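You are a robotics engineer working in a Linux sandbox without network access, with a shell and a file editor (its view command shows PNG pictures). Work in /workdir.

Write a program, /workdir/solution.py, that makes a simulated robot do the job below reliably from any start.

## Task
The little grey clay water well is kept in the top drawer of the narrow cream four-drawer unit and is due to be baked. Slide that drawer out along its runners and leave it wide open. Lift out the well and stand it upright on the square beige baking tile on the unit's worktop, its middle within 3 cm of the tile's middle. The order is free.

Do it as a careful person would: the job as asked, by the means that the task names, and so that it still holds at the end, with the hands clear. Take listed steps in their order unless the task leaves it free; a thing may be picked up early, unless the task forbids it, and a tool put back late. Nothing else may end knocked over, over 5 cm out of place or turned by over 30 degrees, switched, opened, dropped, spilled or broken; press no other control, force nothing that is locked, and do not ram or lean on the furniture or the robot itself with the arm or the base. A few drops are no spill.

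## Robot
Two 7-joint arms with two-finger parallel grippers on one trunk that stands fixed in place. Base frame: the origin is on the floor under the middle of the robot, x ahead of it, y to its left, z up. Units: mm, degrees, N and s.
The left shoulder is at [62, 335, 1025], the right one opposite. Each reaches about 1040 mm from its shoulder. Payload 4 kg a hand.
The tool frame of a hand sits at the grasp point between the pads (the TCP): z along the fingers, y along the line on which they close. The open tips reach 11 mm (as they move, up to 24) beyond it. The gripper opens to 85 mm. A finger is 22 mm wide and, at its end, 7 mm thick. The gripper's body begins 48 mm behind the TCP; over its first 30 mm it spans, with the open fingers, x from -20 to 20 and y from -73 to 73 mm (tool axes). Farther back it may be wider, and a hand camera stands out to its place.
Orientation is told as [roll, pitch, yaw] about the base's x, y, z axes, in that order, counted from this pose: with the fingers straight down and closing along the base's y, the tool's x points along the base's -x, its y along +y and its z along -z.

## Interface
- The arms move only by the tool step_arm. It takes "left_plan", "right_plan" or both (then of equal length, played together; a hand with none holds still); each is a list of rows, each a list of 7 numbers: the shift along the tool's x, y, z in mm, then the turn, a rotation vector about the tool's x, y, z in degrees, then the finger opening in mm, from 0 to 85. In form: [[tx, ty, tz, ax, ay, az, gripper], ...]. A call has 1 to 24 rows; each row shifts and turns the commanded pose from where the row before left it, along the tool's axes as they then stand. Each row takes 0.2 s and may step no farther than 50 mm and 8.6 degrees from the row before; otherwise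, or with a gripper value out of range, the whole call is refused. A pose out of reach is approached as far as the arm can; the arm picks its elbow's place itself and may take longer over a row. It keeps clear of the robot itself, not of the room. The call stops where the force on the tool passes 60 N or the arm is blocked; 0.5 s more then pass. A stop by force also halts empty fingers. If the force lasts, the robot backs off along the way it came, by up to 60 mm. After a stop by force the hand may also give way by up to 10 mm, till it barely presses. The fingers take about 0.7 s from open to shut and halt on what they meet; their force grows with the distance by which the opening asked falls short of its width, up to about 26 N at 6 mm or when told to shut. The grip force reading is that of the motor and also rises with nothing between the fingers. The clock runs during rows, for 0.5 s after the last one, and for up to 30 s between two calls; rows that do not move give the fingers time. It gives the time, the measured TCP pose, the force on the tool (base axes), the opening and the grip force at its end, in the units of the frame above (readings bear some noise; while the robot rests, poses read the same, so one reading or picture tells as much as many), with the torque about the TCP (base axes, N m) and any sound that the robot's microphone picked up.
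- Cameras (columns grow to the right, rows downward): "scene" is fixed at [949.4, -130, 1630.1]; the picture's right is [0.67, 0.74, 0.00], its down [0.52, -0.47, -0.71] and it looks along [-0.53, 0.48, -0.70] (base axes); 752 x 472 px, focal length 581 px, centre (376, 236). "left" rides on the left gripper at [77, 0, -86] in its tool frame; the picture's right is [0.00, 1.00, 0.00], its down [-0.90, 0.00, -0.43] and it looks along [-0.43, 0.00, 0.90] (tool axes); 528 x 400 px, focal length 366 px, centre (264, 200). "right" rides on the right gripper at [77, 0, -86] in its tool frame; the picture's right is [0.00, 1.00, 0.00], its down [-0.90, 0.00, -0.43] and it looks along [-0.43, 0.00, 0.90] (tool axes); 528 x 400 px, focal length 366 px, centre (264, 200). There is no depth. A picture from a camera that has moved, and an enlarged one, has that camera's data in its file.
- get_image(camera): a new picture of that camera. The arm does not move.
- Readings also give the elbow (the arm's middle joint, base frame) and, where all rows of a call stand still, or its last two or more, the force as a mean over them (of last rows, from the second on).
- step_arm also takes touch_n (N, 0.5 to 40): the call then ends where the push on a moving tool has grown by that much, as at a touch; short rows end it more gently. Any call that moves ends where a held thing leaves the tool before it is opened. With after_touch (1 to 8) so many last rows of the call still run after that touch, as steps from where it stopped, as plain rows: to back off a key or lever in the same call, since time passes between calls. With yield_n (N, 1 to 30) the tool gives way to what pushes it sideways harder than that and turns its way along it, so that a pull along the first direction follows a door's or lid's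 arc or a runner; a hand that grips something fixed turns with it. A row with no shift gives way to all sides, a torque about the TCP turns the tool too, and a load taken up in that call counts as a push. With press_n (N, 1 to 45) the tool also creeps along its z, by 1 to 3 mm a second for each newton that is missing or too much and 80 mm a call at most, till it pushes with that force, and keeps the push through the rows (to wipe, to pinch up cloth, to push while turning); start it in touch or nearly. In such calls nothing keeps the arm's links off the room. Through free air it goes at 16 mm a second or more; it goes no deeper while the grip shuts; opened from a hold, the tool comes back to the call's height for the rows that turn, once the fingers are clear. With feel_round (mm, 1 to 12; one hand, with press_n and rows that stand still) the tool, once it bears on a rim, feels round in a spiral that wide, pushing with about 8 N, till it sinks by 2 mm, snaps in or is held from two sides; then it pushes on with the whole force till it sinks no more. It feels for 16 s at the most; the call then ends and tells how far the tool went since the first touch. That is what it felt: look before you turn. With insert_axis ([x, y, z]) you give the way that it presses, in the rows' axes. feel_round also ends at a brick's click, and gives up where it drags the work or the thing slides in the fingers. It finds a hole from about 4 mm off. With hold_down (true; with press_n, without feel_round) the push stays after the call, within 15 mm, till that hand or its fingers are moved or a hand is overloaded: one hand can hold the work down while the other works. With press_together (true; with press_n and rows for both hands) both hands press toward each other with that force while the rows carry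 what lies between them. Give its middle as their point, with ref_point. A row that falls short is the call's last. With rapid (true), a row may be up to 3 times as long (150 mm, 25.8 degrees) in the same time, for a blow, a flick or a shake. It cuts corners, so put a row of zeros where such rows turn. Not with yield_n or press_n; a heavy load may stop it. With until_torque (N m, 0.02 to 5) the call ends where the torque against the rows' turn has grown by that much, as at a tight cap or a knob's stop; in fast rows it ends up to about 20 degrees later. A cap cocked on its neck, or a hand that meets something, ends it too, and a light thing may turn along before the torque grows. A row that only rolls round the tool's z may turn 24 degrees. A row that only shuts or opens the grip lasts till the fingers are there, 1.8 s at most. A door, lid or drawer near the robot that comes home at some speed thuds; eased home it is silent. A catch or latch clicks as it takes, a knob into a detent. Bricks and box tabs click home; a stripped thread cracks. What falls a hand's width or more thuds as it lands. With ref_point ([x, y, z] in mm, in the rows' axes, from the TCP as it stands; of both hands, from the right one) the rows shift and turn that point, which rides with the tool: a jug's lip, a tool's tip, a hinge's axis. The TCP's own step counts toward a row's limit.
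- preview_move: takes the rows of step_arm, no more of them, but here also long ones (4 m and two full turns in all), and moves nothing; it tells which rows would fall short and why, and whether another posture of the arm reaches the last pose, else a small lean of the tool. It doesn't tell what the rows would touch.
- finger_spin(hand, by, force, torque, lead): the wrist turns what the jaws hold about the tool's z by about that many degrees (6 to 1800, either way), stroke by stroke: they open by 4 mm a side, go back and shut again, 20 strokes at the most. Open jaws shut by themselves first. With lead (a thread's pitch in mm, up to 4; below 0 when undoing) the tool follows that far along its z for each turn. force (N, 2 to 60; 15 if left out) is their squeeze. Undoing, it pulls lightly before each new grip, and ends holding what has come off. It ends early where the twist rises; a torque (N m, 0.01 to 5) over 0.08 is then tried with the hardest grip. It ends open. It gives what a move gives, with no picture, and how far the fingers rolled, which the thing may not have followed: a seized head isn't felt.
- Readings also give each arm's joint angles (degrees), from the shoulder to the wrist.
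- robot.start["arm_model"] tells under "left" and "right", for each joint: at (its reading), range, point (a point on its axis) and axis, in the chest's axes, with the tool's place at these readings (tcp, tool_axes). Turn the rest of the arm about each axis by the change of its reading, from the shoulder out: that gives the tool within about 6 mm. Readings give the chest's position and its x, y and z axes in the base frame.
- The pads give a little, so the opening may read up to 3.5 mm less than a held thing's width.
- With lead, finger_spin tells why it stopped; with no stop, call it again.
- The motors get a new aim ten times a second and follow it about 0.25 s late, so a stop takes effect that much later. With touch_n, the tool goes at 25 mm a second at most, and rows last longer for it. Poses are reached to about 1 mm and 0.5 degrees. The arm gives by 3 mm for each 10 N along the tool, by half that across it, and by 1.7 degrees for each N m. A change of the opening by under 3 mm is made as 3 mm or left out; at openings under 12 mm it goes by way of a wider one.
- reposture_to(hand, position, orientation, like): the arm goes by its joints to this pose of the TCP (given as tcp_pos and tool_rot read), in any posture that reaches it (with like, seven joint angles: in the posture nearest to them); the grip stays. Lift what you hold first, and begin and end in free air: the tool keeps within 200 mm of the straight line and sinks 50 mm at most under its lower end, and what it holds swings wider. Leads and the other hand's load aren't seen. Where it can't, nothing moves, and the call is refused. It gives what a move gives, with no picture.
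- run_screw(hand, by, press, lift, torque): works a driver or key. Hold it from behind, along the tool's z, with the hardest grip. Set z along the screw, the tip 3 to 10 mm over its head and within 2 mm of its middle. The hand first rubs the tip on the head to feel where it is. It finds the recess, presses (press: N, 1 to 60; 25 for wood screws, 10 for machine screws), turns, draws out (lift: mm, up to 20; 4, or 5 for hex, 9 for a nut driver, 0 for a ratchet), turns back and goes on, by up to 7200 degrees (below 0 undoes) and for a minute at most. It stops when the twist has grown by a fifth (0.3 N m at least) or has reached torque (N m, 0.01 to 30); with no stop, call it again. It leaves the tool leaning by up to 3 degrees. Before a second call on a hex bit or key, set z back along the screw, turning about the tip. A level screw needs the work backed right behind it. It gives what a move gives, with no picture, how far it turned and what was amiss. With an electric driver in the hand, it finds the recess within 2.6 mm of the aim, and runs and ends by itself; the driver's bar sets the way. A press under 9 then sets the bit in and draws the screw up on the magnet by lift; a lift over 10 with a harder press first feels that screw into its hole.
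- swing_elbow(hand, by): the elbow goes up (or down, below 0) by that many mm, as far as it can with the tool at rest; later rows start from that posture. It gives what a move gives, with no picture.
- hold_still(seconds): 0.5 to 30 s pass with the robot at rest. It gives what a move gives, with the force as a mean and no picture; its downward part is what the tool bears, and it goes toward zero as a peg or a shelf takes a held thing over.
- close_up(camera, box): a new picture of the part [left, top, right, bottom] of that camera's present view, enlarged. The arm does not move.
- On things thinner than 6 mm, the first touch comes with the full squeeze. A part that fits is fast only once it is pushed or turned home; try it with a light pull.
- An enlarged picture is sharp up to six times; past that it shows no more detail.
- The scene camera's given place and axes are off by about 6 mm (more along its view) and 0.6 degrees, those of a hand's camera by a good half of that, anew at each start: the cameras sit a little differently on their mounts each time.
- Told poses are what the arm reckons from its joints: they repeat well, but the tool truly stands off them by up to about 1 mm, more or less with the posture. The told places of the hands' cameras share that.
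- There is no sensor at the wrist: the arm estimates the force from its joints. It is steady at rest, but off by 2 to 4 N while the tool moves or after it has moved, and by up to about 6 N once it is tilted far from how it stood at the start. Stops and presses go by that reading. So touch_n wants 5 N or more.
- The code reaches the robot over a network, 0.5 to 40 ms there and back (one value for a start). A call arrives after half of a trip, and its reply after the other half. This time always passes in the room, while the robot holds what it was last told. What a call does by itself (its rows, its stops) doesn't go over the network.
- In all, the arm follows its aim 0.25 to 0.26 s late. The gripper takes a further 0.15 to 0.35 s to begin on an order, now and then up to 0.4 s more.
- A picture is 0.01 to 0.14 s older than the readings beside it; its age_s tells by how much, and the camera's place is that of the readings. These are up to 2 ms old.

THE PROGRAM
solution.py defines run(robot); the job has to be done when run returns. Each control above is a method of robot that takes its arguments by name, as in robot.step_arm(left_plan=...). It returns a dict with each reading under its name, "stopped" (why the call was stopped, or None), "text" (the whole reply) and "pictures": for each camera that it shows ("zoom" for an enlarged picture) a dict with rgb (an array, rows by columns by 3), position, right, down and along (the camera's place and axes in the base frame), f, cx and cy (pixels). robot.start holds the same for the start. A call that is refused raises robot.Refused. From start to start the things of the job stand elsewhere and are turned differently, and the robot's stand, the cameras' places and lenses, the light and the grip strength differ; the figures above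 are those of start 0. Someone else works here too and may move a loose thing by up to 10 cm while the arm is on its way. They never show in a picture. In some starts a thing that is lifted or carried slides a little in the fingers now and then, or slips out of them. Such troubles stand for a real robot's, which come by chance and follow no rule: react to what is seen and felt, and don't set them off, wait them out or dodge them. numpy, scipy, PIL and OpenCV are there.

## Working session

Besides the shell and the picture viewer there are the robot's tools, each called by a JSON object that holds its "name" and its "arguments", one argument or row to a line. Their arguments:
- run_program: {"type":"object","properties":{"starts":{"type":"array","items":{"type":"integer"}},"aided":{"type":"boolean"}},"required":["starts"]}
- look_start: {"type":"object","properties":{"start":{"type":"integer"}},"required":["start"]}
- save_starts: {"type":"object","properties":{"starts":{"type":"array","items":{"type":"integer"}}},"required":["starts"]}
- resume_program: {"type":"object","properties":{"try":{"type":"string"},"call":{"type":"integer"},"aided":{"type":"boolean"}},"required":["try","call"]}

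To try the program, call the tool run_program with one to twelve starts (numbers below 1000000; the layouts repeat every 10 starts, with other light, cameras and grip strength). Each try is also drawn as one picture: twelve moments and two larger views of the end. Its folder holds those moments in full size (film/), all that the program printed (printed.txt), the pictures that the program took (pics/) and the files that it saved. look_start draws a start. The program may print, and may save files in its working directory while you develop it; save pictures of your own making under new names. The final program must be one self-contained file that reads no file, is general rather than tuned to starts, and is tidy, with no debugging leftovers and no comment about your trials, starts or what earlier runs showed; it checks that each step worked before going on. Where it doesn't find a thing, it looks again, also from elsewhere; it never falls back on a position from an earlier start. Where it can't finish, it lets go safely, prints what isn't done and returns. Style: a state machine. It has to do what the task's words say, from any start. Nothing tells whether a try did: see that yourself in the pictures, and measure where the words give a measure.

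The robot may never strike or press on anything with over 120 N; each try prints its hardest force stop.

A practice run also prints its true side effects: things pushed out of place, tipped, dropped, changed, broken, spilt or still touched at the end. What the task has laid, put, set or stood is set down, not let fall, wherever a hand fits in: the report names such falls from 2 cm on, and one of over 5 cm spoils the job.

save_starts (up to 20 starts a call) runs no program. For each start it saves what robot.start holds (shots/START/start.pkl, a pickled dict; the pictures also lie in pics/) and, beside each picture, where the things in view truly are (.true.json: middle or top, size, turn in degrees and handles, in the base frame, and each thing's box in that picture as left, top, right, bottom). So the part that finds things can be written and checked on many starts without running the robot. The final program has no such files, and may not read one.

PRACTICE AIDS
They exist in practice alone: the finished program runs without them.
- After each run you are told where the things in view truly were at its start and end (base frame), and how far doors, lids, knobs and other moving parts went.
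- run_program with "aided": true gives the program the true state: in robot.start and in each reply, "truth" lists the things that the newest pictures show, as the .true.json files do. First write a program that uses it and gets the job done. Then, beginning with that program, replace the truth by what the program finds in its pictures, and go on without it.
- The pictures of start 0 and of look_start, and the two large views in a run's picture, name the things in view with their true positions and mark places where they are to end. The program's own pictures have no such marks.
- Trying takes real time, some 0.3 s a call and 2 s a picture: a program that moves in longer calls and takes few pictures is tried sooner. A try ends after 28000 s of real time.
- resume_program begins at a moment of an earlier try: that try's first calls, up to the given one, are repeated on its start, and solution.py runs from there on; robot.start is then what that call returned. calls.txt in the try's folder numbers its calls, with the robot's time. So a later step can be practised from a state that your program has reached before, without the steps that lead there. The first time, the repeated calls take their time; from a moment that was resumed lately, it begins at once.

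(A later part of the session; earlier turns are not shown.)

{"name": "run_program", "arguments": {
  "starts": [20,21,22]
}}

```text
start 20: the program ran to its end; ended at 94 s after 46 calls; force stops 0; side effects: none; picture: runs/008_start20/film.png
truly, at the start (base frame, mm): top drawer middle [714.0, 481.0, 748.0], slid to 0.0 (shut 0.0, open 445.0); baking tile top [760.0, 576.0, 876.0], turned -45.0 degrees; clay oven temperature dial middle [512.0, 538.0, 1062.0], turned to 0.0 degrees (shut 0.0, open 270.0); clay oven timer dial middle [512.0, 538.0, 964.0], turned to 0.0 degrees (shut 0.0, open 270.0); clay oven door middle [367.0, 704.0, 1013.0], turned to -0.0 degrees (shut 0.0, open 88.0); trivet middle [647.0, 414.0, 879.0], turned -45.0 degrees; sheeter crank middle [659.0, -61.0, 881.0], turned to 0.0 degrees (shut 0.0, open 360.0); rear roller middle [712.0, -65.0, 865.0], turned to 0.0 degrees (shut 0.0, open 360.0); baking tile middle [760.0, 576.0, 873.0], turned -42.0 degrees
truly, at the end (base frame, mm): top drawer middle [422.0, 189.0, 748.0], slid to 412.8 (shut 0.0, open 445.0); clay water well middle [757.0, 576.0, 901.0], turned -108.0 degrees; baking tile top [760.0, 576.0, 876.0], turned -45.0 degrees; clay oven temperature dial middle [512.0, 538.0, 1062.0], turned to 0.0 degrees (shut 0.0, open 270.0); clay oven timer dial middle [512.0, 538.0, 964.0], turned to 0.0 degrees (shut 0.0, open 270.0); clay oven door middle [367.0, 704.0, 1013.0], turned to -0.0 degrees (shut 0.0, open 88.0); trivet middle [647.0, 414.0, 879.0], turned -45.0 degrees
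truly, parts that move: top drawer slides from 0 (shut) to 445 (open) mm: 0 at the start, 0 to 412.8 on the way, 412.8 at the end; clay oven temperature dial turns from 0 (shut) to 270 (open) degrees: 0 at the start, 0 to 0 on the way, 0 at the end; clay oven timer dial turns from 0 (shut) to 270 (open) degrees: 0 at the start, 0 to 0 on the way, 0 at the end; clay oven door turns from 0 (shut) to 88 (open) degrees: -0 at the start, -0 to -0 on the way, -0 at the end; sheeter crank turns from 0 (shut) to 360 (open) degrees: 0 at the start, 0 to 0 on the way, 0 at the end; rear roller turns from 0 (shut) to 360 (open) degrees: 0 at the start, 0 to 0 on the way, 0 at the end; second drawer slides from 0 (shut) to 445 (open) mm: 0 at the start, 0 to 0 on the way, 0 at the end; third drawer slides from 0 (shut) to 445 (open) mm: 0 at the start, 0 to 0 on the way, 0 at the end
The drawer is out by 412 mm.
The well stands 3 mm from the tile's middle.

start 21: the program ran to its end; ended at 143 s after 69 calls; force stops 0; side effects: none; picture: runs/008_start21/film.png
truly, at the start (base frame, mm): top drawer middle [785.0, 411.0, 748.0], slid to 0.0 (shut 0.0, open 445.0); baking tile top [831.0, 506.0, 876.0], turned -45.0 degrees; clay oven temperature dial middle [583.0, 468.0, 1062.0], turned to 0.0 degrees (shut 0.0, open 270.0); clay oven timer dial middle [583.0, 468.0, 964.0], turned to 0.0 degrees (shut 0.0, open 270.0); clay oven door middle [437.0, 634.0, 1013.0], turned to -0.0 degrees (shut 0.0, open 88.0); trivet middle [718.0, 343.0, 879.0], turned -45.0 degrees; sheeter crank middle [729.0, -132.0, 881.0], turned to 0.0 degrees (shut 0.0, open 360.0); baking tile middle [831.0, 506.0, 873.0], turned -42.0 degrees
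truly, at the end (base frame, mm): top drawer middle [472.0, 98.0, 748.0], slid to 442.4 (shut 0.0, open 445.0); clay water well middle [827.0, 498.0, 901.0], turned -129.0 degrees; baking tile top [831.0, 506.0, 876.0], turned -45.0 degrees; clay oven temperature dial middle [583.0, 468.0, 1062.0], turned to 0.0 degrees (shut 0.0, open 270.0); clay oven door middle [437.0, 634.0, 1013.0], turned to -0.0 degrees (shut 0.0, open 88.0); clay oven timer dial middle [583.0, 468.0, 964.0], turned to 0.0 degrees (shut 0.0, open 270.0)
truly, parts that move: top drawer slides from 0 (shut) to 445 (open) mm: 0 at the start, 0 to 442.4 on the way, 442.4 at the end; clay oven temperature dial turns from 0 (shut) to 270 (open) degrees: 0 at the start, 0 to 0 on the way, 0 at the end; clay oven timer dial turns from 0 (shut) to 270 (open) degrees: 0 at the start, 0 to 0 on the way, 0 at the end; clay oven door turns from 0 (shut) to 88 (open) degrees: -0 at the start, -0 to -0 on the way, -0 at the end; sheeter crank turns from 0 (shut) to 360 (open) degrees: 0 at the start, 0 to 0 on the way, 0 at the end; rear roller turns from 0 (shut) to 360 (open) degrees: 0 at the start, 0 to 0 on the way, 0 at the end; second drawer slides from 0 (shut) to 445 (open) mm: 0 at the start, 0 to 0 on the way, 0 at the end; third drawer slides from 0 (shut) to 445 (open) mm: 0 at the start, 0 to 0 on the way, 0 at the end
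The drawer is out by 443 mm.
The well stands 6 mm from the tile's middle.

start 22: the program ran to its end; ended at 113 s after 51 calls; force stops 0; side effects: none; picture: runs/008_start22/film.png
truly, at the start (base frame, mm): top drawer middle [895.0, -15.0, 748.0], slid to 0.0 (shut 0.0, open 445.0); baking tile top [995.0, 20.0, 876.0], turned -90.0 degrees; sheeter crank middle [472.0, -359.0, 881.0], turned to 0.0 degrees (shut 0.0, open 360.0); rear roller middle [507.0, -400.0, 865.0], turned to 0.0 degrees (shut 0.0, open 360.0); clay oven temperature dial middle [793.0, 168.0, 1062.0], turned to 0.0 degrees (shut 0.0, open 270.0); clay oven timer dial middle [793.0, 168.0, 964.0], turned to 0.0 degrees (shut 0.0, open 270.0)
truly, at the end (base frame, mm): top drawer middle [452.0, -15.0, 748.0], slid to 443.3 (shut 0.0, open 445.0); clay water well middle [994.0, 17.0, 901.0], turned 79.0 degrees; baking tile top [995.0, 20.0, 876.0], turned -90.0 degrees; sheeter crank middle [472.0, -359.0, 881.0], turned to 0.0 degrees (shut 0.0, open 360.0); rear roller middle [507.0, -400.0, 865.0], turned to 0.0 degrees (shut 0.0, open 360.0); thickness dial middle [490.0, -476.0, 857.0], turned to 0.0 degrees (shut 0.0, open 90.0); clay oven door middle [807.0, 389.0, 1013.0], turned to -0.0 degrees (shut 0.0, open 88.0)
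truly, parts that move: top drawer slides from 0 (shut) to 445 (open) mm: 0 at the start, 0 to 443.3 on the way, 443.3 at the end; sheeter crank turns from 0 (shut) to 360 (open) degrees: 0 at the start, 0 to 0 on the way, 0 at the end; rear roller turns from 0 (shut) to 360 (open) degrees: 0 at the start, 0 to 0 on the way, 0 at the end; clay oven temperature dial turns from 0 (shut) to 270 (open) degrees: 0 at the start, 0 to 0 on the way, 0 at the end; clay oven timer dial turns from 0 (shut) to 270 (open) degrees: 0 at the start, 0 to 0 on the way, 0 at the end; clay oven door turns from 0 (shut) to 88 (open) degrees: -0 at the start, -0 to -0 on the way, -0 at the end; second drawer slides from 0 (shut) to 445 (open) mm: 0 at the start, 0 to 0 on the way, 0 at the end; third drawer slides from 0 (shut) to 445 (open) mm: 0 at the start, 0 to 0 on the way, 0 at the end
The drawer is out by 444 mm.
The well stands 5 mm from the tile's middle.
```

```bash
cd /workdir; ls; ls dev; ls runs runs/008 runs/008/*; wc -l dev/p*.py solution.py
```

```text
dev
pics
runs
shots
solution.py
start0
aid_job.py
build.sh
c1.py
c2.py
c3.py
c4.py
c5.py
c6.py
common.py
dbg.py
ex1.py
ex2.py
ex3.py
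lib.py
lib0.py
m_left0.png
m_left1.png
m_right0.png
m_right1.png
m_scene0.png
m_scene1.png
p00_head.py
p10_geom.py
p20_plan.py
p30_view.py
p40_sight.py
p50_rig.py
p60_job.py
r1.png
r1.py
r2.png
r2.py
r3.py
r4.py
show.py
summ.py
t1.py
t2.py
t3.py
t4.py
t5.py
t6.py
runs:
002_start5
003_start5
004_start5
005_start0
005_start7
006_start1
006_start15
006_start2
006_start3
006_start4
006_start6
006_start8
006_start9
007_start11
007_start12
007_start16
007_start18
008_start20
008_start21
008_start22
    39 dev/p00_head.py
   196 dev/p10_geom.py
   488 dev/p20_plan.py
    67 dev/p30_view.py
   257 dev/p40_sight.py
    91 dev/p50_rig.py
   428 dev/p60_job.py
  1600 solution.py
  3166 totalls: cannot access 'runs/008': No such file or directory
ls: cannot access 'runs/008/*': No such file or directory
```

```bash
cd /workdir/dev; cat p00_head.py p10_geom.py
```

```text
"""Open the top drawer of the four-drawer unit and stand the clay well on the baking tile.

The job runs as a state machine (class Job). Places are measured in the pictures at every start;
only the sizes of the furniture, the well, the tile and the robot are given here.
Units are mm, degrees and N. The unit's frame has its origin on the floor under the shut handle of
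the top drawer, its first axis into the unit, its second to the left and its third up.
"""
from collections import Counter
from dataclasses import dataclass, replace
from enum import Enum

import cv2
import numpy as np
from scipy.spatial.transform import Rotation

# The unit, in its own frame.
WORKTOP_Z, WORKTOP_UNDER_Z, WORKTOP_FRONT, WORKTOP_BACK = 870.0, 832.0, 12.0, 585.0
HALF_WIDTH = 150.0
HANDLE_Z, HANDLE_LENGTH, HANDLE_THICKNESS = 761.0, 160.0, 12.0
DRAWER_FACE, DRAWER_INSIDE, DRAWER_HALF_WIDTH = 40.0, 68.0, 104.0
DRAWER_FLOOR_Z, DRAWER_RIM_Z, DRAWER_TRAVEL = 728.0, 802.0, 445.0
LOW_THINGS_Z = 888.0  # the top of what lies flat on the worktop
TILE_SIDE, TILE_Z, TRIVET_RADIUS = 150.0, 876.0, 90.0

# The well, from the middle of its underside.
DISC_RADIUS, RING_RADIUS, RING_HEIGHT, BORE_RADIUS = 21.0, 16.0, 22.5, 11.5
POST_OFFSET, POST_HEIGHT, BAR_HEIGHT, CRANK_REACH = 14.3, 50.0, 47.0, 24.0
LYING_TILT = 103.0  # on its side it rests on the rims of disc and ring

# The hands.
ARM_SLACK = 3.0  # of the full stretch, left unused
HANDLE_TILT, HANDLE_DEPTH, HANDLE_STANDOFF = 52.0, 7.0, 130.0
HANDLE_OPENING, HANDLE_RELEASE, FULL_OPENING = 38.0, 26.0, 85.0
WIDE_OPENING, NARROW_OPENING = 60.0, 45.0
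TIP_REACH, PAD_HALF_WIDTH, PAD_GAP = 23.3, 11.0, 8.0
HOVER, FIRST_LIFT = 70.0, 12.0
LEAST_MARGIN, AMPLE_MARGIN = 3.0, 14.0
CAMERA_PLACE = np.array([77.0, 0.0, -86.0])  # in the tool frame
CAMERA_SIGHT = np.array([-0.33, 0.0, 0.944])  # a line of sight that passes well over the fingertips


# ---------------------------------------------------------------- geometry

UP = np.array([0.0, 0.0, 1.0])
FINGERS_DOWN = np.diag([-1.0, 1.0, -1.0])
HANDS = ("left", "right")


def other_than(hand):
    return HANDS[1 - HANDS.index(hand)]


def unit(v):
    v = np.asarray(v, float)
    return v / np.maximum(np.linalg.norm(v, axis=-1, keepdims=True), 1e-9)


def turn(axis, degrees):
    return Rotation.from_rotvec(unit(axis) * degrees, degrees=True).as_matrix()


def heading(degrees):
    return np.array([np.cos(np.radians(degrees)), np.sin(np.radians(degrees)), 0.0])


def bearing(v):
    return float(np.degrees(np.arctan2(v[1], v[0])))


def angle_between(a, b):
    return float(np.degrees(np.arccos(np.clip(unit(a) @ unit(b), -1.0, 1.0))))


def axes_from(z, x):
    """Right-handed axes (as columns) with this z, and x as near to the given one as it can be."""
    z = unit(z)
    x = unit(x - z * (x @ z))
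    return np.column_stack([x, np.cross(z, x), z])


def leaning(tilt, towards):
    """Tool axes for fingers that point `tilt` degrees off straight down, with the camera on top."""
    return turn(UP, towards) @ turn([0, 1, 0], -tilt) @ np.diag([1.0, -1.0, -1.0])


def rotation_error(now, goal):
    return Rotation.from_matrix(goal @ np.swapaxes(now, -1, -2)).as_rotvec()


def between(start, end, step, swing):
    """Poses on the straight way from start (left out) to end, at most step mm and swing degrees apart."""
    (p0, r0), (p1, r1) = start, end
    spin = rotation_error(r0, r1)
    count = max(1, int(np.ceil(max(np.linalg.norm(p1 - p0) / step, np.degrees(np.linalg.norm(spin)) / swing))))
    return [(p0 + (p1 - p0) * k / count, Rotation.from_rotvec(spin * k / count).as_matrix() @ r0)
            for k in range(1, count + 1)]


def along_way(start, way, step, swing):
    poses = []
    for end in way:
        poses += between(start, end, step, swing)
        start = end
    return poses


def box_distance(points, boxes):
    """Signed distance of each point from the nearest box; boxes are rows of low and high corners."""
    nearest = np.full(points.shape[:-1], np.inf)
    for low, high in boxes:
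        outside = np.maximum(low - points, points - high)
        distance = np.linalg.norm(np.maximum(outside, 0), axis=-1) + np.minimum(outside.max(-1), 0)
        nearest = np.minimum(nearest, distance)
    return nearest


# ---------------------------------------------------------------- the arms

def tool_spheres(opening):
    """The gripper and its cameras as spheres (x, y, z, radius) in the tool frame."""
    half = opening / 2
    tip = 24.0 - 13.0 * (opening / 85.0) ** 3
    spheres = [(0, 0, z, 39) for z in (-118, -145, -175, -205, -235, -265)]
    spheres += [(80, 0, -103, 24), (52, 0, -120, 12)]
    for side in (-1, 1):
        finger = [(7.5, half + 3.5, tip - 3.5, 4), (6.5, half + 4.5, tip - 14, 5), (5, half + 7, tip - 26, 7)]
        links = [(5, half + 12, tip - 38, 10)]
        for k in (0, 1 / 3, 2 / 3, 1):
            links += [(5, (half + 22) * (1 - k) + 58 * k, (tip - 50) * (1 - k) - 76 * k, 11),
                      (11, (half + 6) * (1 - k) + 13 * k, (tip - 46) * (1 - k) - 76 * k, 9)]
        spheres += [(x * across, side * y, z, radius) for x, y, z, radius in finger + links for across in (-1, 1)]
        spheres += [(0, side * 20, -80, 24), (-40, side * 6, -97, 16), (-40, side * 6, -117, 16),
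                    (54, side * 22, -155, 25)]
    return np.array(spheres, float)


class Arm:
    """Kinematics of one arm. Joint angles are in degrees; all methods take batches."""

    def __init__(self, start, hand):
        model = start["arm_model"][hand]
        chest, axes = np.array(start["chest position"]), np.array(start["chest axes"])
        self.at = np.array(model["at"], float)
        self.low, self.high = np.array(model["range"], float).T
        self.points = chest + np.array(model["point"]) @ axes
        self.axes = unit(np.array(model["axis"]) @ axes)
        self.tcp = chest + np.array(model["tcp"]) @ axes
        self.tool = (np.array(model["tool_axes"]) @ axes).T
        self.shoulder = np.array([*self.points[0, :2], self.points[1, 2]])
        self.upper, self.fore, self.wrist = (np.linalg.norm(b - a) for a, b in (
            (self.points[1], self.points[3]), (self.points[3], self.points[5]), (self.points[5], self.tcp)))
        _, straight_axes, _, straight_tool = self.chain(np.zeros((1, 7)))
        self.signs = np.sign(straight_axes[0].sum(axis=1))
        self.straight_tool = straight_tool[0]

    def chain(self, q):
        """Joint points, joint axes, TCP and tool axes."""
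        rot, shift = np.tile(np.eye(3), (len(q), 1, 1)), np.zeros((len(q), 3))
        points, axes = [], []
        for j in range(7):
            points.append(rot @ self.points[j] + shift)
            axes.append(rot @ self.axes[j])
            rot = rot @ Rotation.from_rotvec(np.radians(q[:, j:j + 1] - self.at[j]) * self.axes[j]).as_matrix()
            shift = points[-1] - rot @ self.points[j]
        return np.stack(points, 1), np.stack(axes, 1), rot @ self.tcp + shift, rot @ self.tool

    def pose(self, q):
        _, _, tcp, tool = self.chain(q[None])
        return tcp[0], tool[0]

    def settle(self, q, position, rotation, rounds=4):
        """The postures nearest to q that reach the pose, and how far each still misses it."""
        for done in range(rounds + 1):
            points, axes, tcp, tool = self.chain(q)
            error = np.hstack([position - tcp, 300 * rotation_error(tool, rotation)])
            if done == rounds:
                return q, np.linalg.norm(error, axis=1)
            jacobian = np.concatenate([np.cross(axes, tcp[:, None] - points), 300 * axes], axis=2)
            gram = np.swapaxes(jacobian, 1, 2) @ jacobian + 25 * np.eye(6)
            step = np.degrees(jacobian @ np.linalg.solve(gram, error[..., None]))[..., 0]
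            q = np.clip(q + np.clip(step, -20, 20), self.low, self.high)

    def postures(self, position, rotation):
        """Postures that reach the pose, with the elbow anywhere from straight up to level."""
        reach = position - self.wrist * rotation[:, 2] - self.shoulder
        span = np.linalg.norm(reach)
        if not 250 < span < self.upper + self.fore - ARM_SLACK:
            return np.zeros((0, 7))
        out = (span ** 2 + self.upper ** 2 - self.fore ** 2) / (2 * span)
        ring = axes_from(reach, UP) @ [[1, 0], [0, 1], [0, 0]]
        swivel = np.radians(np.arange(-90, 91, 15))
        elbow = out * reach / span + np.sqrt(self.upper ** 2 - out ** 2) * (
            np.column_stack([np.cos(swivel), np.sin(swivel)]) @ ring.T)
        upper, fore = unit(elbow), unit(reach - elbow)
        hinge = unit(np.cross(upper, fore))
        first = self._zyz(np.stack([np.cross(hinge, upper), hinge, upper], axis=2))
        forearm = np.stack([np.cross(hinge, fore), hinge, fore], axis=2)
        last = self._zyz(np.swapaxes(forearm, 1, 2) @ rotation @ self.straight_tool.T)
        bend = np.degrees(np.arccos(np.clip((upper * fore).sum(1, keepdims=True), -1, 1)))
        q = np.vstack([np.hstack([first, bend, wrist]) for wrist in (last, last * [1, -1, 1] + [180, 0, 180])])
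        q, miss = self.settle((q * self.signs + 180) % 360 - 180, position, rotation)
        return q[(miss < 2) & (self.joint_room(q) > 3)]

    @staticmethod
    def _zyz(m):
        return np.degrees(np.column_stack([np.arctan2(m[:, 1, 2], m[:, 0, 2]), np.arccos(np.clip(m[:, 2, 2], -1, 1)),
                                           np.arctan2(m[:, 2, 1], -m[:, 2, 0])]))

    def follow(self, q, poses):
        """Postures (pose, start, joint) while the tool runs through the poses, and how far each pose is missed."""
        trail, misses = [], []
        for position, rotation in poses:
            q, miss = self.settle(q, position, rotation, rounds=3)
            trail.append(q)
            misses.append(miss)
        return np.array(trail), np.array(misses)

    def joint_room(self, q):
        return np.minimum(q - self.low, self.high - q).min(axis=-1)

    def link_spheres(self, points, axes):
        """Centres and radii of spheres that cover the upper arm, the elbow, the forearm and the wrist."""
        shoulder, elbow, wrist = points[:, 1], points[:, 3], points[:, 5]
        centres = [shoulder + (elbow - shoulder) * k for k in (0.3, 0.47, 0.64, 0.82)]
        centres += [elbow + (wrist - elbow) * k for k in (0.2, 0.4, 0.6, 0.8)]
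        centres += [elbow + axes[:, 3] * side for side in (-35, 35)] + [wrist + axes[:, 5] * side for side in (-30, 30)]
        return np.stack(centres, 1), np.array([55.0] * 4 + [50.0] * 4 + [55.0] * 2 + [45.0] * 2)

    def all_spheres(self, q, opening):
        """The link spheres, followed by a coarse cover of the gripper."""
        points, axes, tcp, tool = self.chain(q)
        centres, radii = self.link_spheres(points, axes)
        cover = np.array([(0, 0, 0, opening / 2 + 18), (0, 0, -65, 72), (35, 0, -130, 72), (0, 0, -225, 45)])
        hand = tcp[:, None] + cover[:, :3] @ np.swapaxes(tool, 1, 2)
        return np.concatenate([centres, hand], axis=1), np.concatenate([radii, cover[:, 3]])
```

```bash
cd /workdir/dev; cat p20_plan.py
```

```text
# ---------------------------------------------------------------- what the arms keep clear of

def boxes(*spans):
    """Boxes from (x from, x to, y from, y to, z from, z to)."""
    return np.array(spans, float).reshape(-1, 3, 2).transpose(0, 2, 1)


BODY = boxes((-90, 166, -465, 465, 0, 741), (-80, -20, -30, 30, 740, 1500), (-90, 95, -115, 115, 1470, 1650),
             (10, 110, 280, 380, 740, 900), (10, 110, -380, -280, 740, 900))


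class Room:
    """The unit's place in the base frame, how far its drawer is out, and the space that is taken."""

    def __init__(self, origin, yaw):
        self.origin, self.yaw, self.pulled = np.array([origin[0], origin[1], 0.0]), yaw, 0.0
        self.tile = self.trivet = None  # the tile as (x, y, yaw), the trivet as its middle

    @property
    def inward(self):
        return heading(self.yaw)

    @property
    def left(self):
        return heading(self.yaw + 90)

    def to_base(self, local):
        return self.origin + np.asarray(local, float) @ turn(UP, self.yaw).T

    def to_unit(self, points):
        return (np.asarray(points, float) - self.origin) @ turn(UP, self.yaw)

    def handle(self, pulled):
        return self.to_base([-pulled, 0, HANDLE_Z])

    def line_up(self, place):
        """Turns and shifts the frame sideways so that the open drawer's handle is at that place (x, y, yaw)."""
        self.yaw = place[2]
        self.origin = self.origin + self.left * self.to_unit([*place[:2], 0])[1]

    def tile_middle(self):
        return np.array([*self.tile[:2], TILE_Z])

    def spare_spots(self):
        """Bare places near the worktop's front edge where the well can wait for a new grasp."""
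        spots = self.to_base([(u, v, WORKTOP_Z) for u, v in ((58, 122), (62, 200), (58, -108))])
        around = [45 * heading(angle) for angle in range(0, 360, 45)]
        return [spot for spot in spots if all(self.height_at(spot + step) == WORKTOP_Z for step in around)]

    def height_at(self, point):
        """The height of whatever lies on the worktop there."""
        if self.tile is not None:
            on_tile = np.append(point[:2] - self.tile[:2], 0) @ turn(UP, self.tile[2])
            if np.abs(on_tile).max() < TILE_SIDE / 2:
                return TILE_Z
        if self.trivet is not None and np.linalg.norm(point[:2] - self.trivet[:2]) < TRIVET_RADIUS:
            return LOW_THINGS_Z
        return WORKTOP_Z

    def floor_under(self, point):
        over_worktop = self.to_unit(point)[0] > WORKTOP_FRONT and point[2] > WORKTOP_UNDER_Z
        return self.height_at(point) if over_worktop else DRAWER_FLOOR_Z

    def floor_seen(self, view, pixel):
        """The height of the floor under a low thing seen at that pixel; None if it is off worktop and drawer."""
        point = view.on_level(pixel, TILE_Z + 6)
        u, v, _ = self.to_unit(point)
        if view.position[2] > LOW_THINGS_Z and WORKTOP_FRONT < u < WORKTOP_BACK and v > -HALF_WIDTH:
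            return self.height_at(point)
        u, v, _ = self.to_unit(view.on_level(pixel, DRAWER_FLOOR_Z + 6))
        if -30 < u + self.pulled - DRAWER_INSIDE < 530 and abs(v) < DRAWER_HALF_WIDTH + 30:
            return DRAWER_FLOOR_Z
        return None

    def obstacles(self, with_drawer):
        spans = [(WORKTOP_FRONT, 700, -HALF_WIDTH, 900, WORKTOP_UNDER_Z, WORKTOP_Z),
                 (DRAWER_FACE, 700, -HALF_WIDTH, 900, 0, DRAWER_FLOOR_Z if with_drawer else WORKTOP_Z),
                 (DRAWER_FACE, 700, -HALF_WIDTH, -125, 0, WORKTOP_Z), (DRAWER_FACE, 700, 125, 900, 0, WORKTOP_Z),
                 (DRAWER_FACE + 18, 700, -HALF_WIDTH, HALF_WIDTH, DRAWER_RIM_Z, WORKTOP_Z),  # the rail over the drawer
                 (-8, 700, 170, 900, 0, 800),  # the next cupboard's handle
                 (145, 700, 155, 900, 0, 1160), (115, 700, 162, 900, 940, 1090),  # the oven and its dials
                 (90, 700, 230, 900, 0, 1160),  # its door
                 (WORKTOP_BACK, 900, -1500, 1500, 0, 2500), (380, 900, -1500, 1500, 1380, 2500),  # wall and shelf
                 (-900, 900, 780, 1500, 0, 2500),
                 (-430, 700, -1500, -280, 0, 920), (-290, -110, -1500, -180, 840, 955)]  # the side table, its crank
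        if with_drawer:
            face, inside = DRAWER_FACE - self.pulled, DRAWER_INSIDE - self.pulled
            spans += [(face - 48, face, -HANDLE_LENGTH / 2, HANDLE_LENGTH / 2, 0, HANDLE_Z + 6),
                      (face, face + 18, -HALF_WIDTH, HALF_WIDTH, 0, WORKTOP_UNDER_Z),
                      (face, inside, -125, 125, 0, DRAWER_RIM_Z), (face, 700, -125, 125, 0, DRAWER_FLOOR_Z),
                      (face, 700, DRAWER_HALF_WIDTH, 125, 0, DRAWER_RIM_Z),
                      (face, 700, -125, -DRAWER_HALF_WIDTH, 0, DRAWER_RIM_Z)]
        return boxes(*spans)

    def tool_clearance(self, tcp, tool, opening, with_drawer=True):
        """Least gap between the gripper and the room or the robot's body, for each pose.

        The fingers are meant to work just over floors and tops, so they count as somewhat higher.
        """
        spheres = tool_spheres(opening)
        finger = spheres[:, 3] < 8
        centres = tcp[:, None] + spheres[:, :3] @ np.swapaxes(tool, 1, 2)
        local = self.to_unit(centres) + np.outer(finger, UP * 10)
        gap = np.minimum(box_distance(local, self.obstacles(with_drawer)), box_distance(centres, BODY))
        low_things = boxes((50, WORKTOP_BACK, -100, 100, 0, LOW_THINGS_Z - 4))
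        gap[:, ~finger] = np.minimum(gap[:, ~finger], box_distance(local[:, ~finger], low_things))
        if self.trivet is not None:
            beside = np.linalg.norm(centres[..., :2] - self.trivet[:2], axis=-1) - TRIVET_RADIUS
            over_or_under = np.maximum(local[..., 2] - LOW_THINGS_Z, WORKTOP_Z - local[..., 2])
            gap = np.minimum(gap, np.maximum(beside, over_or_under))
        return (gap - spheres[:, 3]).min(axis=1)

    def out_from_under(self, position, rotation):
        """The pose, moved along the runners till the hand and a well in it can rise past the worktop's edge."""
        if position[2] > WORKTOP_Z:
            return position, rotation
        spheres = np.vstack([tool_spheres(WIDE_OPENING), [0, 0, 10, 36]])
        local = self.to_unit(position + spheres[:, :3] @ rotation.T)
        low = local[:, 2] - spheres[:, 3] < WORKTOP_Z + AMPLE_MARGIN
        overhang = (local[:, 0] + spheres[:, 3])[low].max() - WORKTOP_FRONT + AMPLE_MARGIN
        return position - self.inward * max(overhang, 0.0), rotation

    def drawer_limit(self):
        """How far the drawer can come out before its front would near the robot's body."""
        pulls = np.arange(0, DRAWER_TRAVEL + 1)
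        corners = self.to_base([[(DRAWER_FACE - pull, side, 735) for side in (-HALF_WIDTH, HALF_WIDTH)]
                                for pull in pulls])
        return float(pulls[box_distance(corners, BODY).min(axis=1) > 10].max(initial=0))


# ---------------------------------------------------------------- planning

@dataclass
class Well:
    """The well's pose: the middle of its underside, and axes with x towards the crank and z up through it."""
    base: np.ndarray
    axes: np.ndarray
    floor: float  # height of what it stands or lies on
    fit: float = 0.0

    @property
    def upright(self):
        return self.axes[2, 2] > 0.9

    def is_like(self, other):
        """Whether a grasp chosen for the other pose still suits this one."""
        axis = 0 if self.upright else 2
        turned = angle_between(self.axes[:, axis], other.axes[:, axis])
        return (self.upright == other.upright and np.linalg.norm(self.base - other.base) < 7
                and (turned < 12 or self.upright and turned > 168))


@dataclass
class Grasp:
    """A hold on the stone ring; tilt is the angle between the fingers and the well's axis."""
    position: np.ndarray
    rotation: np.ndarray
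    opening: float
    tilt: float
    skew: float  # how far the windlass is turned out of the plane between the pads
    base_in_tool: np.ndarray
    up_in_tool: np.ndarray
    margin: float = 0.0

    @property
    def drawback(self):
        return self.skew / 10 + (WIDE_OPENING - self.opening) / 4

    def backed(self, distance):
        return self.position - distance * self.rotation[:, 2], self.rotation

    def standing(self, spot, towards, lean=0.0):
        """The tool pose that stands the held well on the spot, leaning by so much, the fingers pointing towards."""
        side = 1.0 if self.up_in_tool[0] >= 0 else -1.0
        tilt = np.degrees(np.arctan2(abs(self.up_in_tool[0]), -self.up_in_tool[2]))
        rotation = leaning(tilt - lean, towards) @ np.diag([side, side, 1.0])
        rim = DISC_RADIUS * np.sin(np.radians(abs(lean)))
        return spot + UP * rim - rotation @ self.base_in_tool, rotation


@dataclass
class Pull:
    """How the drawer is drawn out."""
    hand: str
    side: int  # of the hand's camera
    last_tilt: float
    posture: np.ndarray  # standing off the handle
    distance: float


@dataclass
class Transfer:
    """One pick and one set-down."""
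    hand: str
    grasp: Grasp
    posture: np.ndarray  # high over the well, before the hand goes down
    spot: np.ndarray
    towards: float
    lean: float
    margin: float

    @property
    def end(self):
        return self.grasp.standing(self.spot, self.towards, self.lean)


def ring_grasp(well, tilt, forward, side, opening):
    """The grasp whose fingers point `tilt` degrees off the well's axis towards `forward`, camera on that side."""
    up = well.axes[:, 2]
    sine, cosine = np.sin(np.radians(tilt)), np.cos(np.radians(tilt))
    rotation = axes_from(forward * sine - up * cosine, side * (forward * cosine + up * sine))
    past_middle = min(tilt / 3.5, 10.0) if opening == WIDE_OPENING else tilt / 11
    tip = well.base + forward * past_middle + up * (PAD_GAP + PAD_HALF_WIDTH * sine ** 2)
    if not well.upright:
        tip = tip + UP * max(0.0, well.floor + 3.5 + PAD_HALF_WIDTH * abs(rotation[2, 0]) - tip[2])
    position = tip - TIP_REACH * rotation[:, 2]
    skew = abs(90 - angle_between(well.axes[:, 0], rotation[:, 1]))
    return Grasp(position, rotation, opening, tilt, skew, (well.base - position) @ rotation, up @ rotation)


def spares_windlass(well, grasp):
    """Whether the shut fingers stay off the crank and the ends of the bar."""
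    ends = well.base + np.array([[CRANK_REACH, 0, BAR_HEIGHT - 4], [-CRANK_REACH, 0, BAR_HEIGHT - 4]]) @ well.axes.T
    x, y, _ = ((ends - grasp.position) @ grasp.rotation).T
    return bool(np.all((np.abs(y) < RING_RADIUS - 3) | (np.abs(x) > PAD_HALF_WIDTH + 3)))


def candidate_grasps(well, room, least):
    usable = []
    for opening, step in ((WIDE_OPENING, 10), (NARROW_OPENING, 5)):
        if well.upright:
            ways = [(tilt, heading(room.yaw + around))
                    for tilt in (1, 10, 18, 26, 32, 38, 44, 50, 55, 60, 64, 68) for around in range(0, 360, step)]
        else:
            ways = [(tilt, axes_from(well.axes[:, 2], -UP)[:, 0]) for tilt in range(60, 121, 6)]
        grasps = [ring_grasp(well, tilt, forward, side, opening) for tilt, forward in ways for side in (1, -1)]
        grasps = [grasp for grasp in grasps if spares_windlass(well, grasp)]
        if not grasps:
            continue
        positions, rotations = np.array([g.position for g in grasps]), np.array([g.rotation for g in grasps])
        shifts = (0, UP * FIRST_LIFT, -HOVER / 2 * rotations[:, :, 2], -HOVER * rotations[:, :, 2])
        margins = np.min([room.tool_clearance(positions + shift, rotations, opening) for shift in shifts], axis=0)
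        for grasp, margin in zip(grasps, margins):
            grasp.margin = min(margin, AMPLE_MARGIN)
        usable += [grasp for grasp in grasps if grasp.margin >= least]
    return usable


def handle_pose(room, pulled, side, last_tilt, back=0.0):
    """The hand on the handle. It rolls up round the bar as the drawer nears the robot."""
    tilt = np.interp(pulled, [90, 330], [HANDLE_TILT, last_tilt])
    rotation = axes_from(leaning(tilt, room.yaw)[:, 2], side * room.left)
    return room.handle(pulled) - (HANDLE_DEPTH + back) * rotation[:, 2], rotation


def leave_handle(position, rotation):
    clear = position - 28 * rotation[:, 2]
    return [(clear, rotation), (clear + UP * 50 - 12 * rotation[:, 2], rotation)]


def way_up(room, pose):
    """From a pose near the well out from under the worktop, and up into free air."""
    position, rotation = room.out_from_under(*pose)
    return [(position, rotation), (position + UP * max(40.0, WORKTOP_Z + 20 - position[2]), rotation)]


def carry_way(room, start, end, base_in_tool):
    """Off the floor, out from under the worktop, straight up, level and low across, and straight down.

    The well stays over the drawer or the worktop all the way.
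    """
    def raised(pose):
        return np.array([*pose[0][:2], LOW_THINGS_Z + 24 - (pose[1] @ base_in_tool)[2]]), pose[1]

    lifted = start[0] + UP * min(FIRST_LIFT, raised(start)[0][2] - start[0][2]), start[1]
    out = room.out_from_under(*lifted)
    first, last = raised(out), raised(end)
    (u0, v0, _), (u1, v1, _) = room.to_unit([first[0], last[0]])
    way = [lifted, out, first]
    if u0 < WORKTOP_FRONT and abs(v1) > 80:
        corner = (WORKTOP_FRONT + 25, np.clip(v1, -80, 80))
    elif max(v0, v1) > 110 and max(u0, u1) > 150:  # round the oven
        corner = (120, 60)
    else:
        return way + [last, end]
    share = np.hypot(corner[0] - u0, corner[1] - v0)
    share /= share + np.hypot(corner[0] - u1, corner[1] - v1)
    rotation = Rotation.from_rotvec(rotation_error(first[1], last[1]) * share).as_matrix() @ first[1]
    return way + [raised((room.to_base([*corner, 0]), rotation)), last, end]


class Planner:
    """Chooses hands, postures and ways that keep clear of the room and of the robot itself."""

    def __init__(self, arms, room):
        self.arms, self.room = arms, room
        self.parked = {hand: self.rest_posture(hand) for hand in HANDS}
        self.failed_grasps = []

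    def rest_posture(self, hand, tilt=0.0, towards=0.0):
        """The arm drawn in, high over the robot's own stand."""
        arm = self.arms[hand]
        side = np.sign(arm.shoulder[1])
        options = arm.postures(arm.shoulder + [340 + tilt, side * 110, 170 + 2 * tilt], leaning(tilt, towards))
        return options[np.argmax(arm.chain(options)[0][:, 3, 2] - np.abs(options[:, 4]))]

    def margin(self, hand, q, opening, other=None, with_drawer=True):
        """How comfortable each posture is: the least of its gaps, its joints' room and its elbow's bend, as mm."""
        shape, q = q.shape[:-1], q.reshape(-1, 7)
        arm, other_hand = self.arms[hand], other_than(hand)
        points, axes, tcp, tool = arm.chain(q)
        centres, radii = arm.link_spheres(points, axes)
        links = np.minimum(box_distance(self.room.to_unit(centres), self.room.obstacles(with_drawer)),
                           box_distance(centres, BODY[:3])) - radii
        mine, my_radii = arm.all_spheres(q, opening)
        theirs, their_radii = self.arms[other_hand].all_spheres(
            (self.parked[other_hand] if other is None else other)[None], FULL_OPENING)
        apart = np.linalg.norm(mine[:, :, None] - theirs[:, None], axis=-1) - my_radii[:, None] - their_radii
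        own = np.linalg.norm(mine[:, len(radii):] - arm.shoulder, axis=-1) - my_radii[len(radii):] - 70
        return np.min([self.room.tool_clearance(tcp, tool, opening, with_drawer), (links.min(axis=1) - 6) / 2,
                       (apart.min(axis=(1, 2)) - 6) / 2, own.min(axis=1) / 2, 0.7 * arm.joint_room(q),
                       0.4 * np.abs(q[:, 3])], axis=0).reshape(shape)

    def glide_margins(self, hand, q, start, way, opening, **options):
        """Margins (pose, start posture) on a straight way of the tool, and the postures on it."""
        trail, misses = self.arms[hand].follow(q, [start] + along_way(start, way, 25, 7))
        margins = np.minimum(self.margin(hand, trail, opening, **options), np.abs(trail[..., 5]) - 3)
        return np.where(misses < 3, margins, -100), trail

    def awkwardness(self, hand, q, now):
        """Small for postures with a high elbow that are near to the present one."""
        return np.abs(q - now).sum(axis=-1) / 200 + (1400 - self.arms[hand].chain(q)[0][:, 3, 2]) / 80

    def route(self, hand, start, goal, opening, other):
        """Postures to go through, joint by joint, from start to goal; None if no free way is found."""
        def free(a, b):
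            count = int(np.abs(b - a).max() / 3) + 2
            share = np.linspace(0, 1, count)[:, None]
            q = a + (b - a) * share
            wanted = np.min([np.full(count, 12.0)] + [
                low - 1 + np.abs(q - end).max(axis=1) / 2 for end, low in zip((start, goal), ends)], axis=0)
            return bool(np.all(self.margin(hand, q, opening, other) >= wanted))

        ends = self.margin(hand, np.array([start, goal]), opening, other)
        if free(start, goal):
            return [goal]
        arm, dice = self.arms[hand], np.random.default_rng(0)
        vias = start + (goal - start) * dice.uniform(size=(400, 1)) + dice.normal(size=(400, 7)) * dice.uniform(
            5, 45, size=(400, 1))
        vias = np.vstack([np.clip(vias, arm.low + 10, arm.high - 10), self.parked[hand]])
        vias = vias[self.margin(hand, vias, opening, other) > 15]
        vias = vias[np.argsort(np.linalg.norm(vias - start, axis=1) + np.linalg.norm(vias - goal, axis=1))]
        from_start, to_goal = [], []
        for via in vias[:120]:
            out, back = free(start, via), free(via, goal)
            if out and back:
                return [via, goal]
            from_start += [via] * out
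            to_goal += [via] * back
        for a in from_start[:8]:
            for b in to_goal[:8]:
                if free(a, b):
                    return [a, b, goal]
        return None

    def viewpoints(self, target, distance, tilts, bearings, joints):
        """Hands and postures from which a hand camera sees the target clear of the fingers, the handiest first."""
        found = []
        for tilt in tilts:
            for towards in bearings:
                rotation = leaning(tilt, self.room.yaw + towards)
                position = target - rotation @ (CAMERA_PLACE + distance * CAMERA_SIGHT)
                for hand in HANDS:
                    q = self.arms[hand].postures(position, rotation)
                    if len(q):
                        margins = self.margin(hand, q, FULL_OPENING)
                        costs = self.awkwardness(hand, q, joints[hand]) - np.minimum(margins, 20) / 10
                        costs[margins < 10] = np.inf
                        found.append((costs.min(), hand, q[np.argmin(costs)]))
        return [entry[1:] for entry in sorted(found, key=lambda entry: entry[0]) if entry[0] < np.inf]

    def pull(self, joints):
        """The way of pulling that draws the drawer out farthest, or None."""
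        room, best = self.room, None
        pulls = np.append(np.arange(room.pulled, room.drawer_limit(), 12.0), room.drawer_limit())
        for hand in HANDS:
            for side in (1, -1):
                for last_tilt in (34, 26, 20):
                    poses = [handle_pose(room, pull, side, last_tilt) for pull in pulls]
                    ready = handle_pose(room, room.pulled, side, last_tilt, back=HANDLE_STANDOFF)
                    q = self.arms[hand].postures(*ready)
                    if len(q) == 0:
                        continue
                    way_in, trail = self.glide_margins(hand, q, ready, poses[:1], HANDLE_OPENING, with_drawer=False)
                    trail, misses = self.arms[hand].follow(trail[-1], poses)
                    margins = np.where(misses < 3, self.margin(hand, trail, HANDLE_RELEASE, with_drawer=False), -100)
                    margins = np.minimum.accumulate(np.minimum(margins, way_in.min(axis=0)), axis=0)
                    for index in np.flatnonzero(margins[0] >= LEAST_MARGIN):
                        last = np.flatnonzero(margins[:, index] >= LEAST_MARGIN)[-1]
                        usual = min(margins[max(last - 2, 0), index], AMPLE_MARGIN)
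                        value = pulls[last] / 4 + usual - self.awkwardness(hand, q[index:index + 1], joints[hand])[0]
                        if best is None or value > best[0]:
                            best = (value, Pull(hand, side, last_tilt, q[index], pulls[last]))

    def set_down(self, hand, grasp, spot, lean):
        """The two most comfortable directions from which that hand can stand the well on the spot."""
        arm, found = self.arms[hand], []
        for offset in (0, -6, 6, -12, 12, -20, 20, -30, 30, -45, 45):
            towards = bearing(spot - arm.shoulder) + offset
            q = arm.postures(*grasp.standing(spot, towards, lean))
            if len(q):
                margin = min(self.margin(hand, q, WIDE_OPENING).max(), AMPLE_MARGIN + 6)
                found.append((margin - abs(offset) / 30, towards))
        return [entry for entry in sorted(found, reverse=True)[:2] if entry[0] >= LEAST_MARGIN]

    def has_failed(self, grasp):
        return any(np.linalg.norm(grasp.position - failed.position) < 15
                   and np.linalg.norm(rotation_error(grasp.rotation, failed.rotation)) < 0.3
                   for failed in self.failed_grasps)

    def transfer(self, well, spots, joints, least):
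        """The best way to take the well and stand it on one of the spots, or None."""
        known, pairs = {}, []
        for grasp in candidate_grasps(well, self.room, least):
            if self.has_failed(grasp):
                continue
            lean = float(np.clip(grasp.tilt - 70, 0, 32))
            for hand in HANDS:
                for index, spot in enumerate(spots):
                    key = (hand, index, grasp.tilt, grasp.up_in_tool[0] > 0)
                    if key not in known:
                        known[key] = self.set_down(hand, grasp, spot, lean)
                    pairs += [(min(margin, grasp.margin) - grasp.drawback - lean / 4 - index, hand, grasp, spot,
                               towards, lean) for margin, towards in known[key]]
        best, tried, starts = None, 0, {}
        for promise, hand, grasp, spot, towards, lean in sorted(pairs, key=lambda pair: -pair[0]):
            if best and (tried > 20 or promise < best[0]) or tried > 120:
                break
            out, high = way_up(self.room, grasp.backed(HOVER))
            if (hand, id(grasp)) not in starts:
                q = self.arms[hand].postures(*high)
                q = q[self.margin(hand, q, grasp.opening) >= 2 * LEAST_MARGIN] if len(q) else q
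                if len(q):
                    way_in, trail = self.glide_margins(hand, q, high, [out, grasp.backed(HOVER), grasp.backed(0)],
                                                       grasp.opening)
                    free = way_in.min(axis=0) >= least
                    q = (q[free], trail[-1, free], way_in.min(axis=0)[free])
                starts[hand, id(grasp)] = q if len(q) and len(q[0]) else None
            if starts[hand, id(grasp)] is None:
                continue
            tried += 1
            first, holding, way_in = starts[hand, id(grasp)]
            way = carry_way(self.room, grasp.backed(0), grasp.standing(spot, towards, lean), grasp.base_in_tool)
            carry = self.glide_margins(hand, holding, grasp.backed(0), way, grasp.opening)[0].min(axis=0)
            margins = np.minimum(np.minimum(way_in, carry), grasp.margin)
            values = margins - grasp.drawback - lean / 4 - self.awkwardness(hand, first, joints[hand]) / 2
            index = np.argmax(np.where(margins >= least, values, -np.inf))
            if margins[index] >= least and (best is None or values[index] > best[0]):
                best = (values[index], Transfer(hand, grasp, first[index], spot, towards, lean, margins[index]))

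    def redirect(self, transfer, spots, q):
        """The transfer of the well that is already in the hand, sent on to one of these spots; or None."""
        hand, grasp, start = transfer.hand, transfer.grasp, self.arms[transfer.hand].pose(q)
        options = []
        for spot in spots:
            others = [towards for _, towards in self.set_down(hand, grasp, spot, transfer.lean)]
            for towards in [transfer.towards] + others:
                option = replace(transfer, spot=spot, towards=towards)
                way = carry_way(self.room, start, option.end, grasp.base_in_tool)
                option.margin = self.glide_margins(hand, q[None], start, way, grasp.opening)[0][1:].min()
                options.append(option)
        options = [option for option in options if option.margin >= 0]
        return max(options, key=lambda option: min(option.margin, 2 * LEAST_MARGIN), default=None)

    def retreat(self, hand, q, opening):
        """How far there is room for the hand to draw back along its fingers before it rises."""
        position, rotation = start = self.arms[hand].pose(q)
        ways = []
        for distance in (HOVER, HOVER / 2, 0.0):
            back = position - distance * rotation[:, 2], rotation
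            way = [back] + way_up(self.room, back)
            margins = self.glide_margins(hand, q[None], start, way, opening)[0]
            ways.append((min(margins.min() + 2, margins[0, 0], 0.0), distance))
        return max(ways)[1]
```

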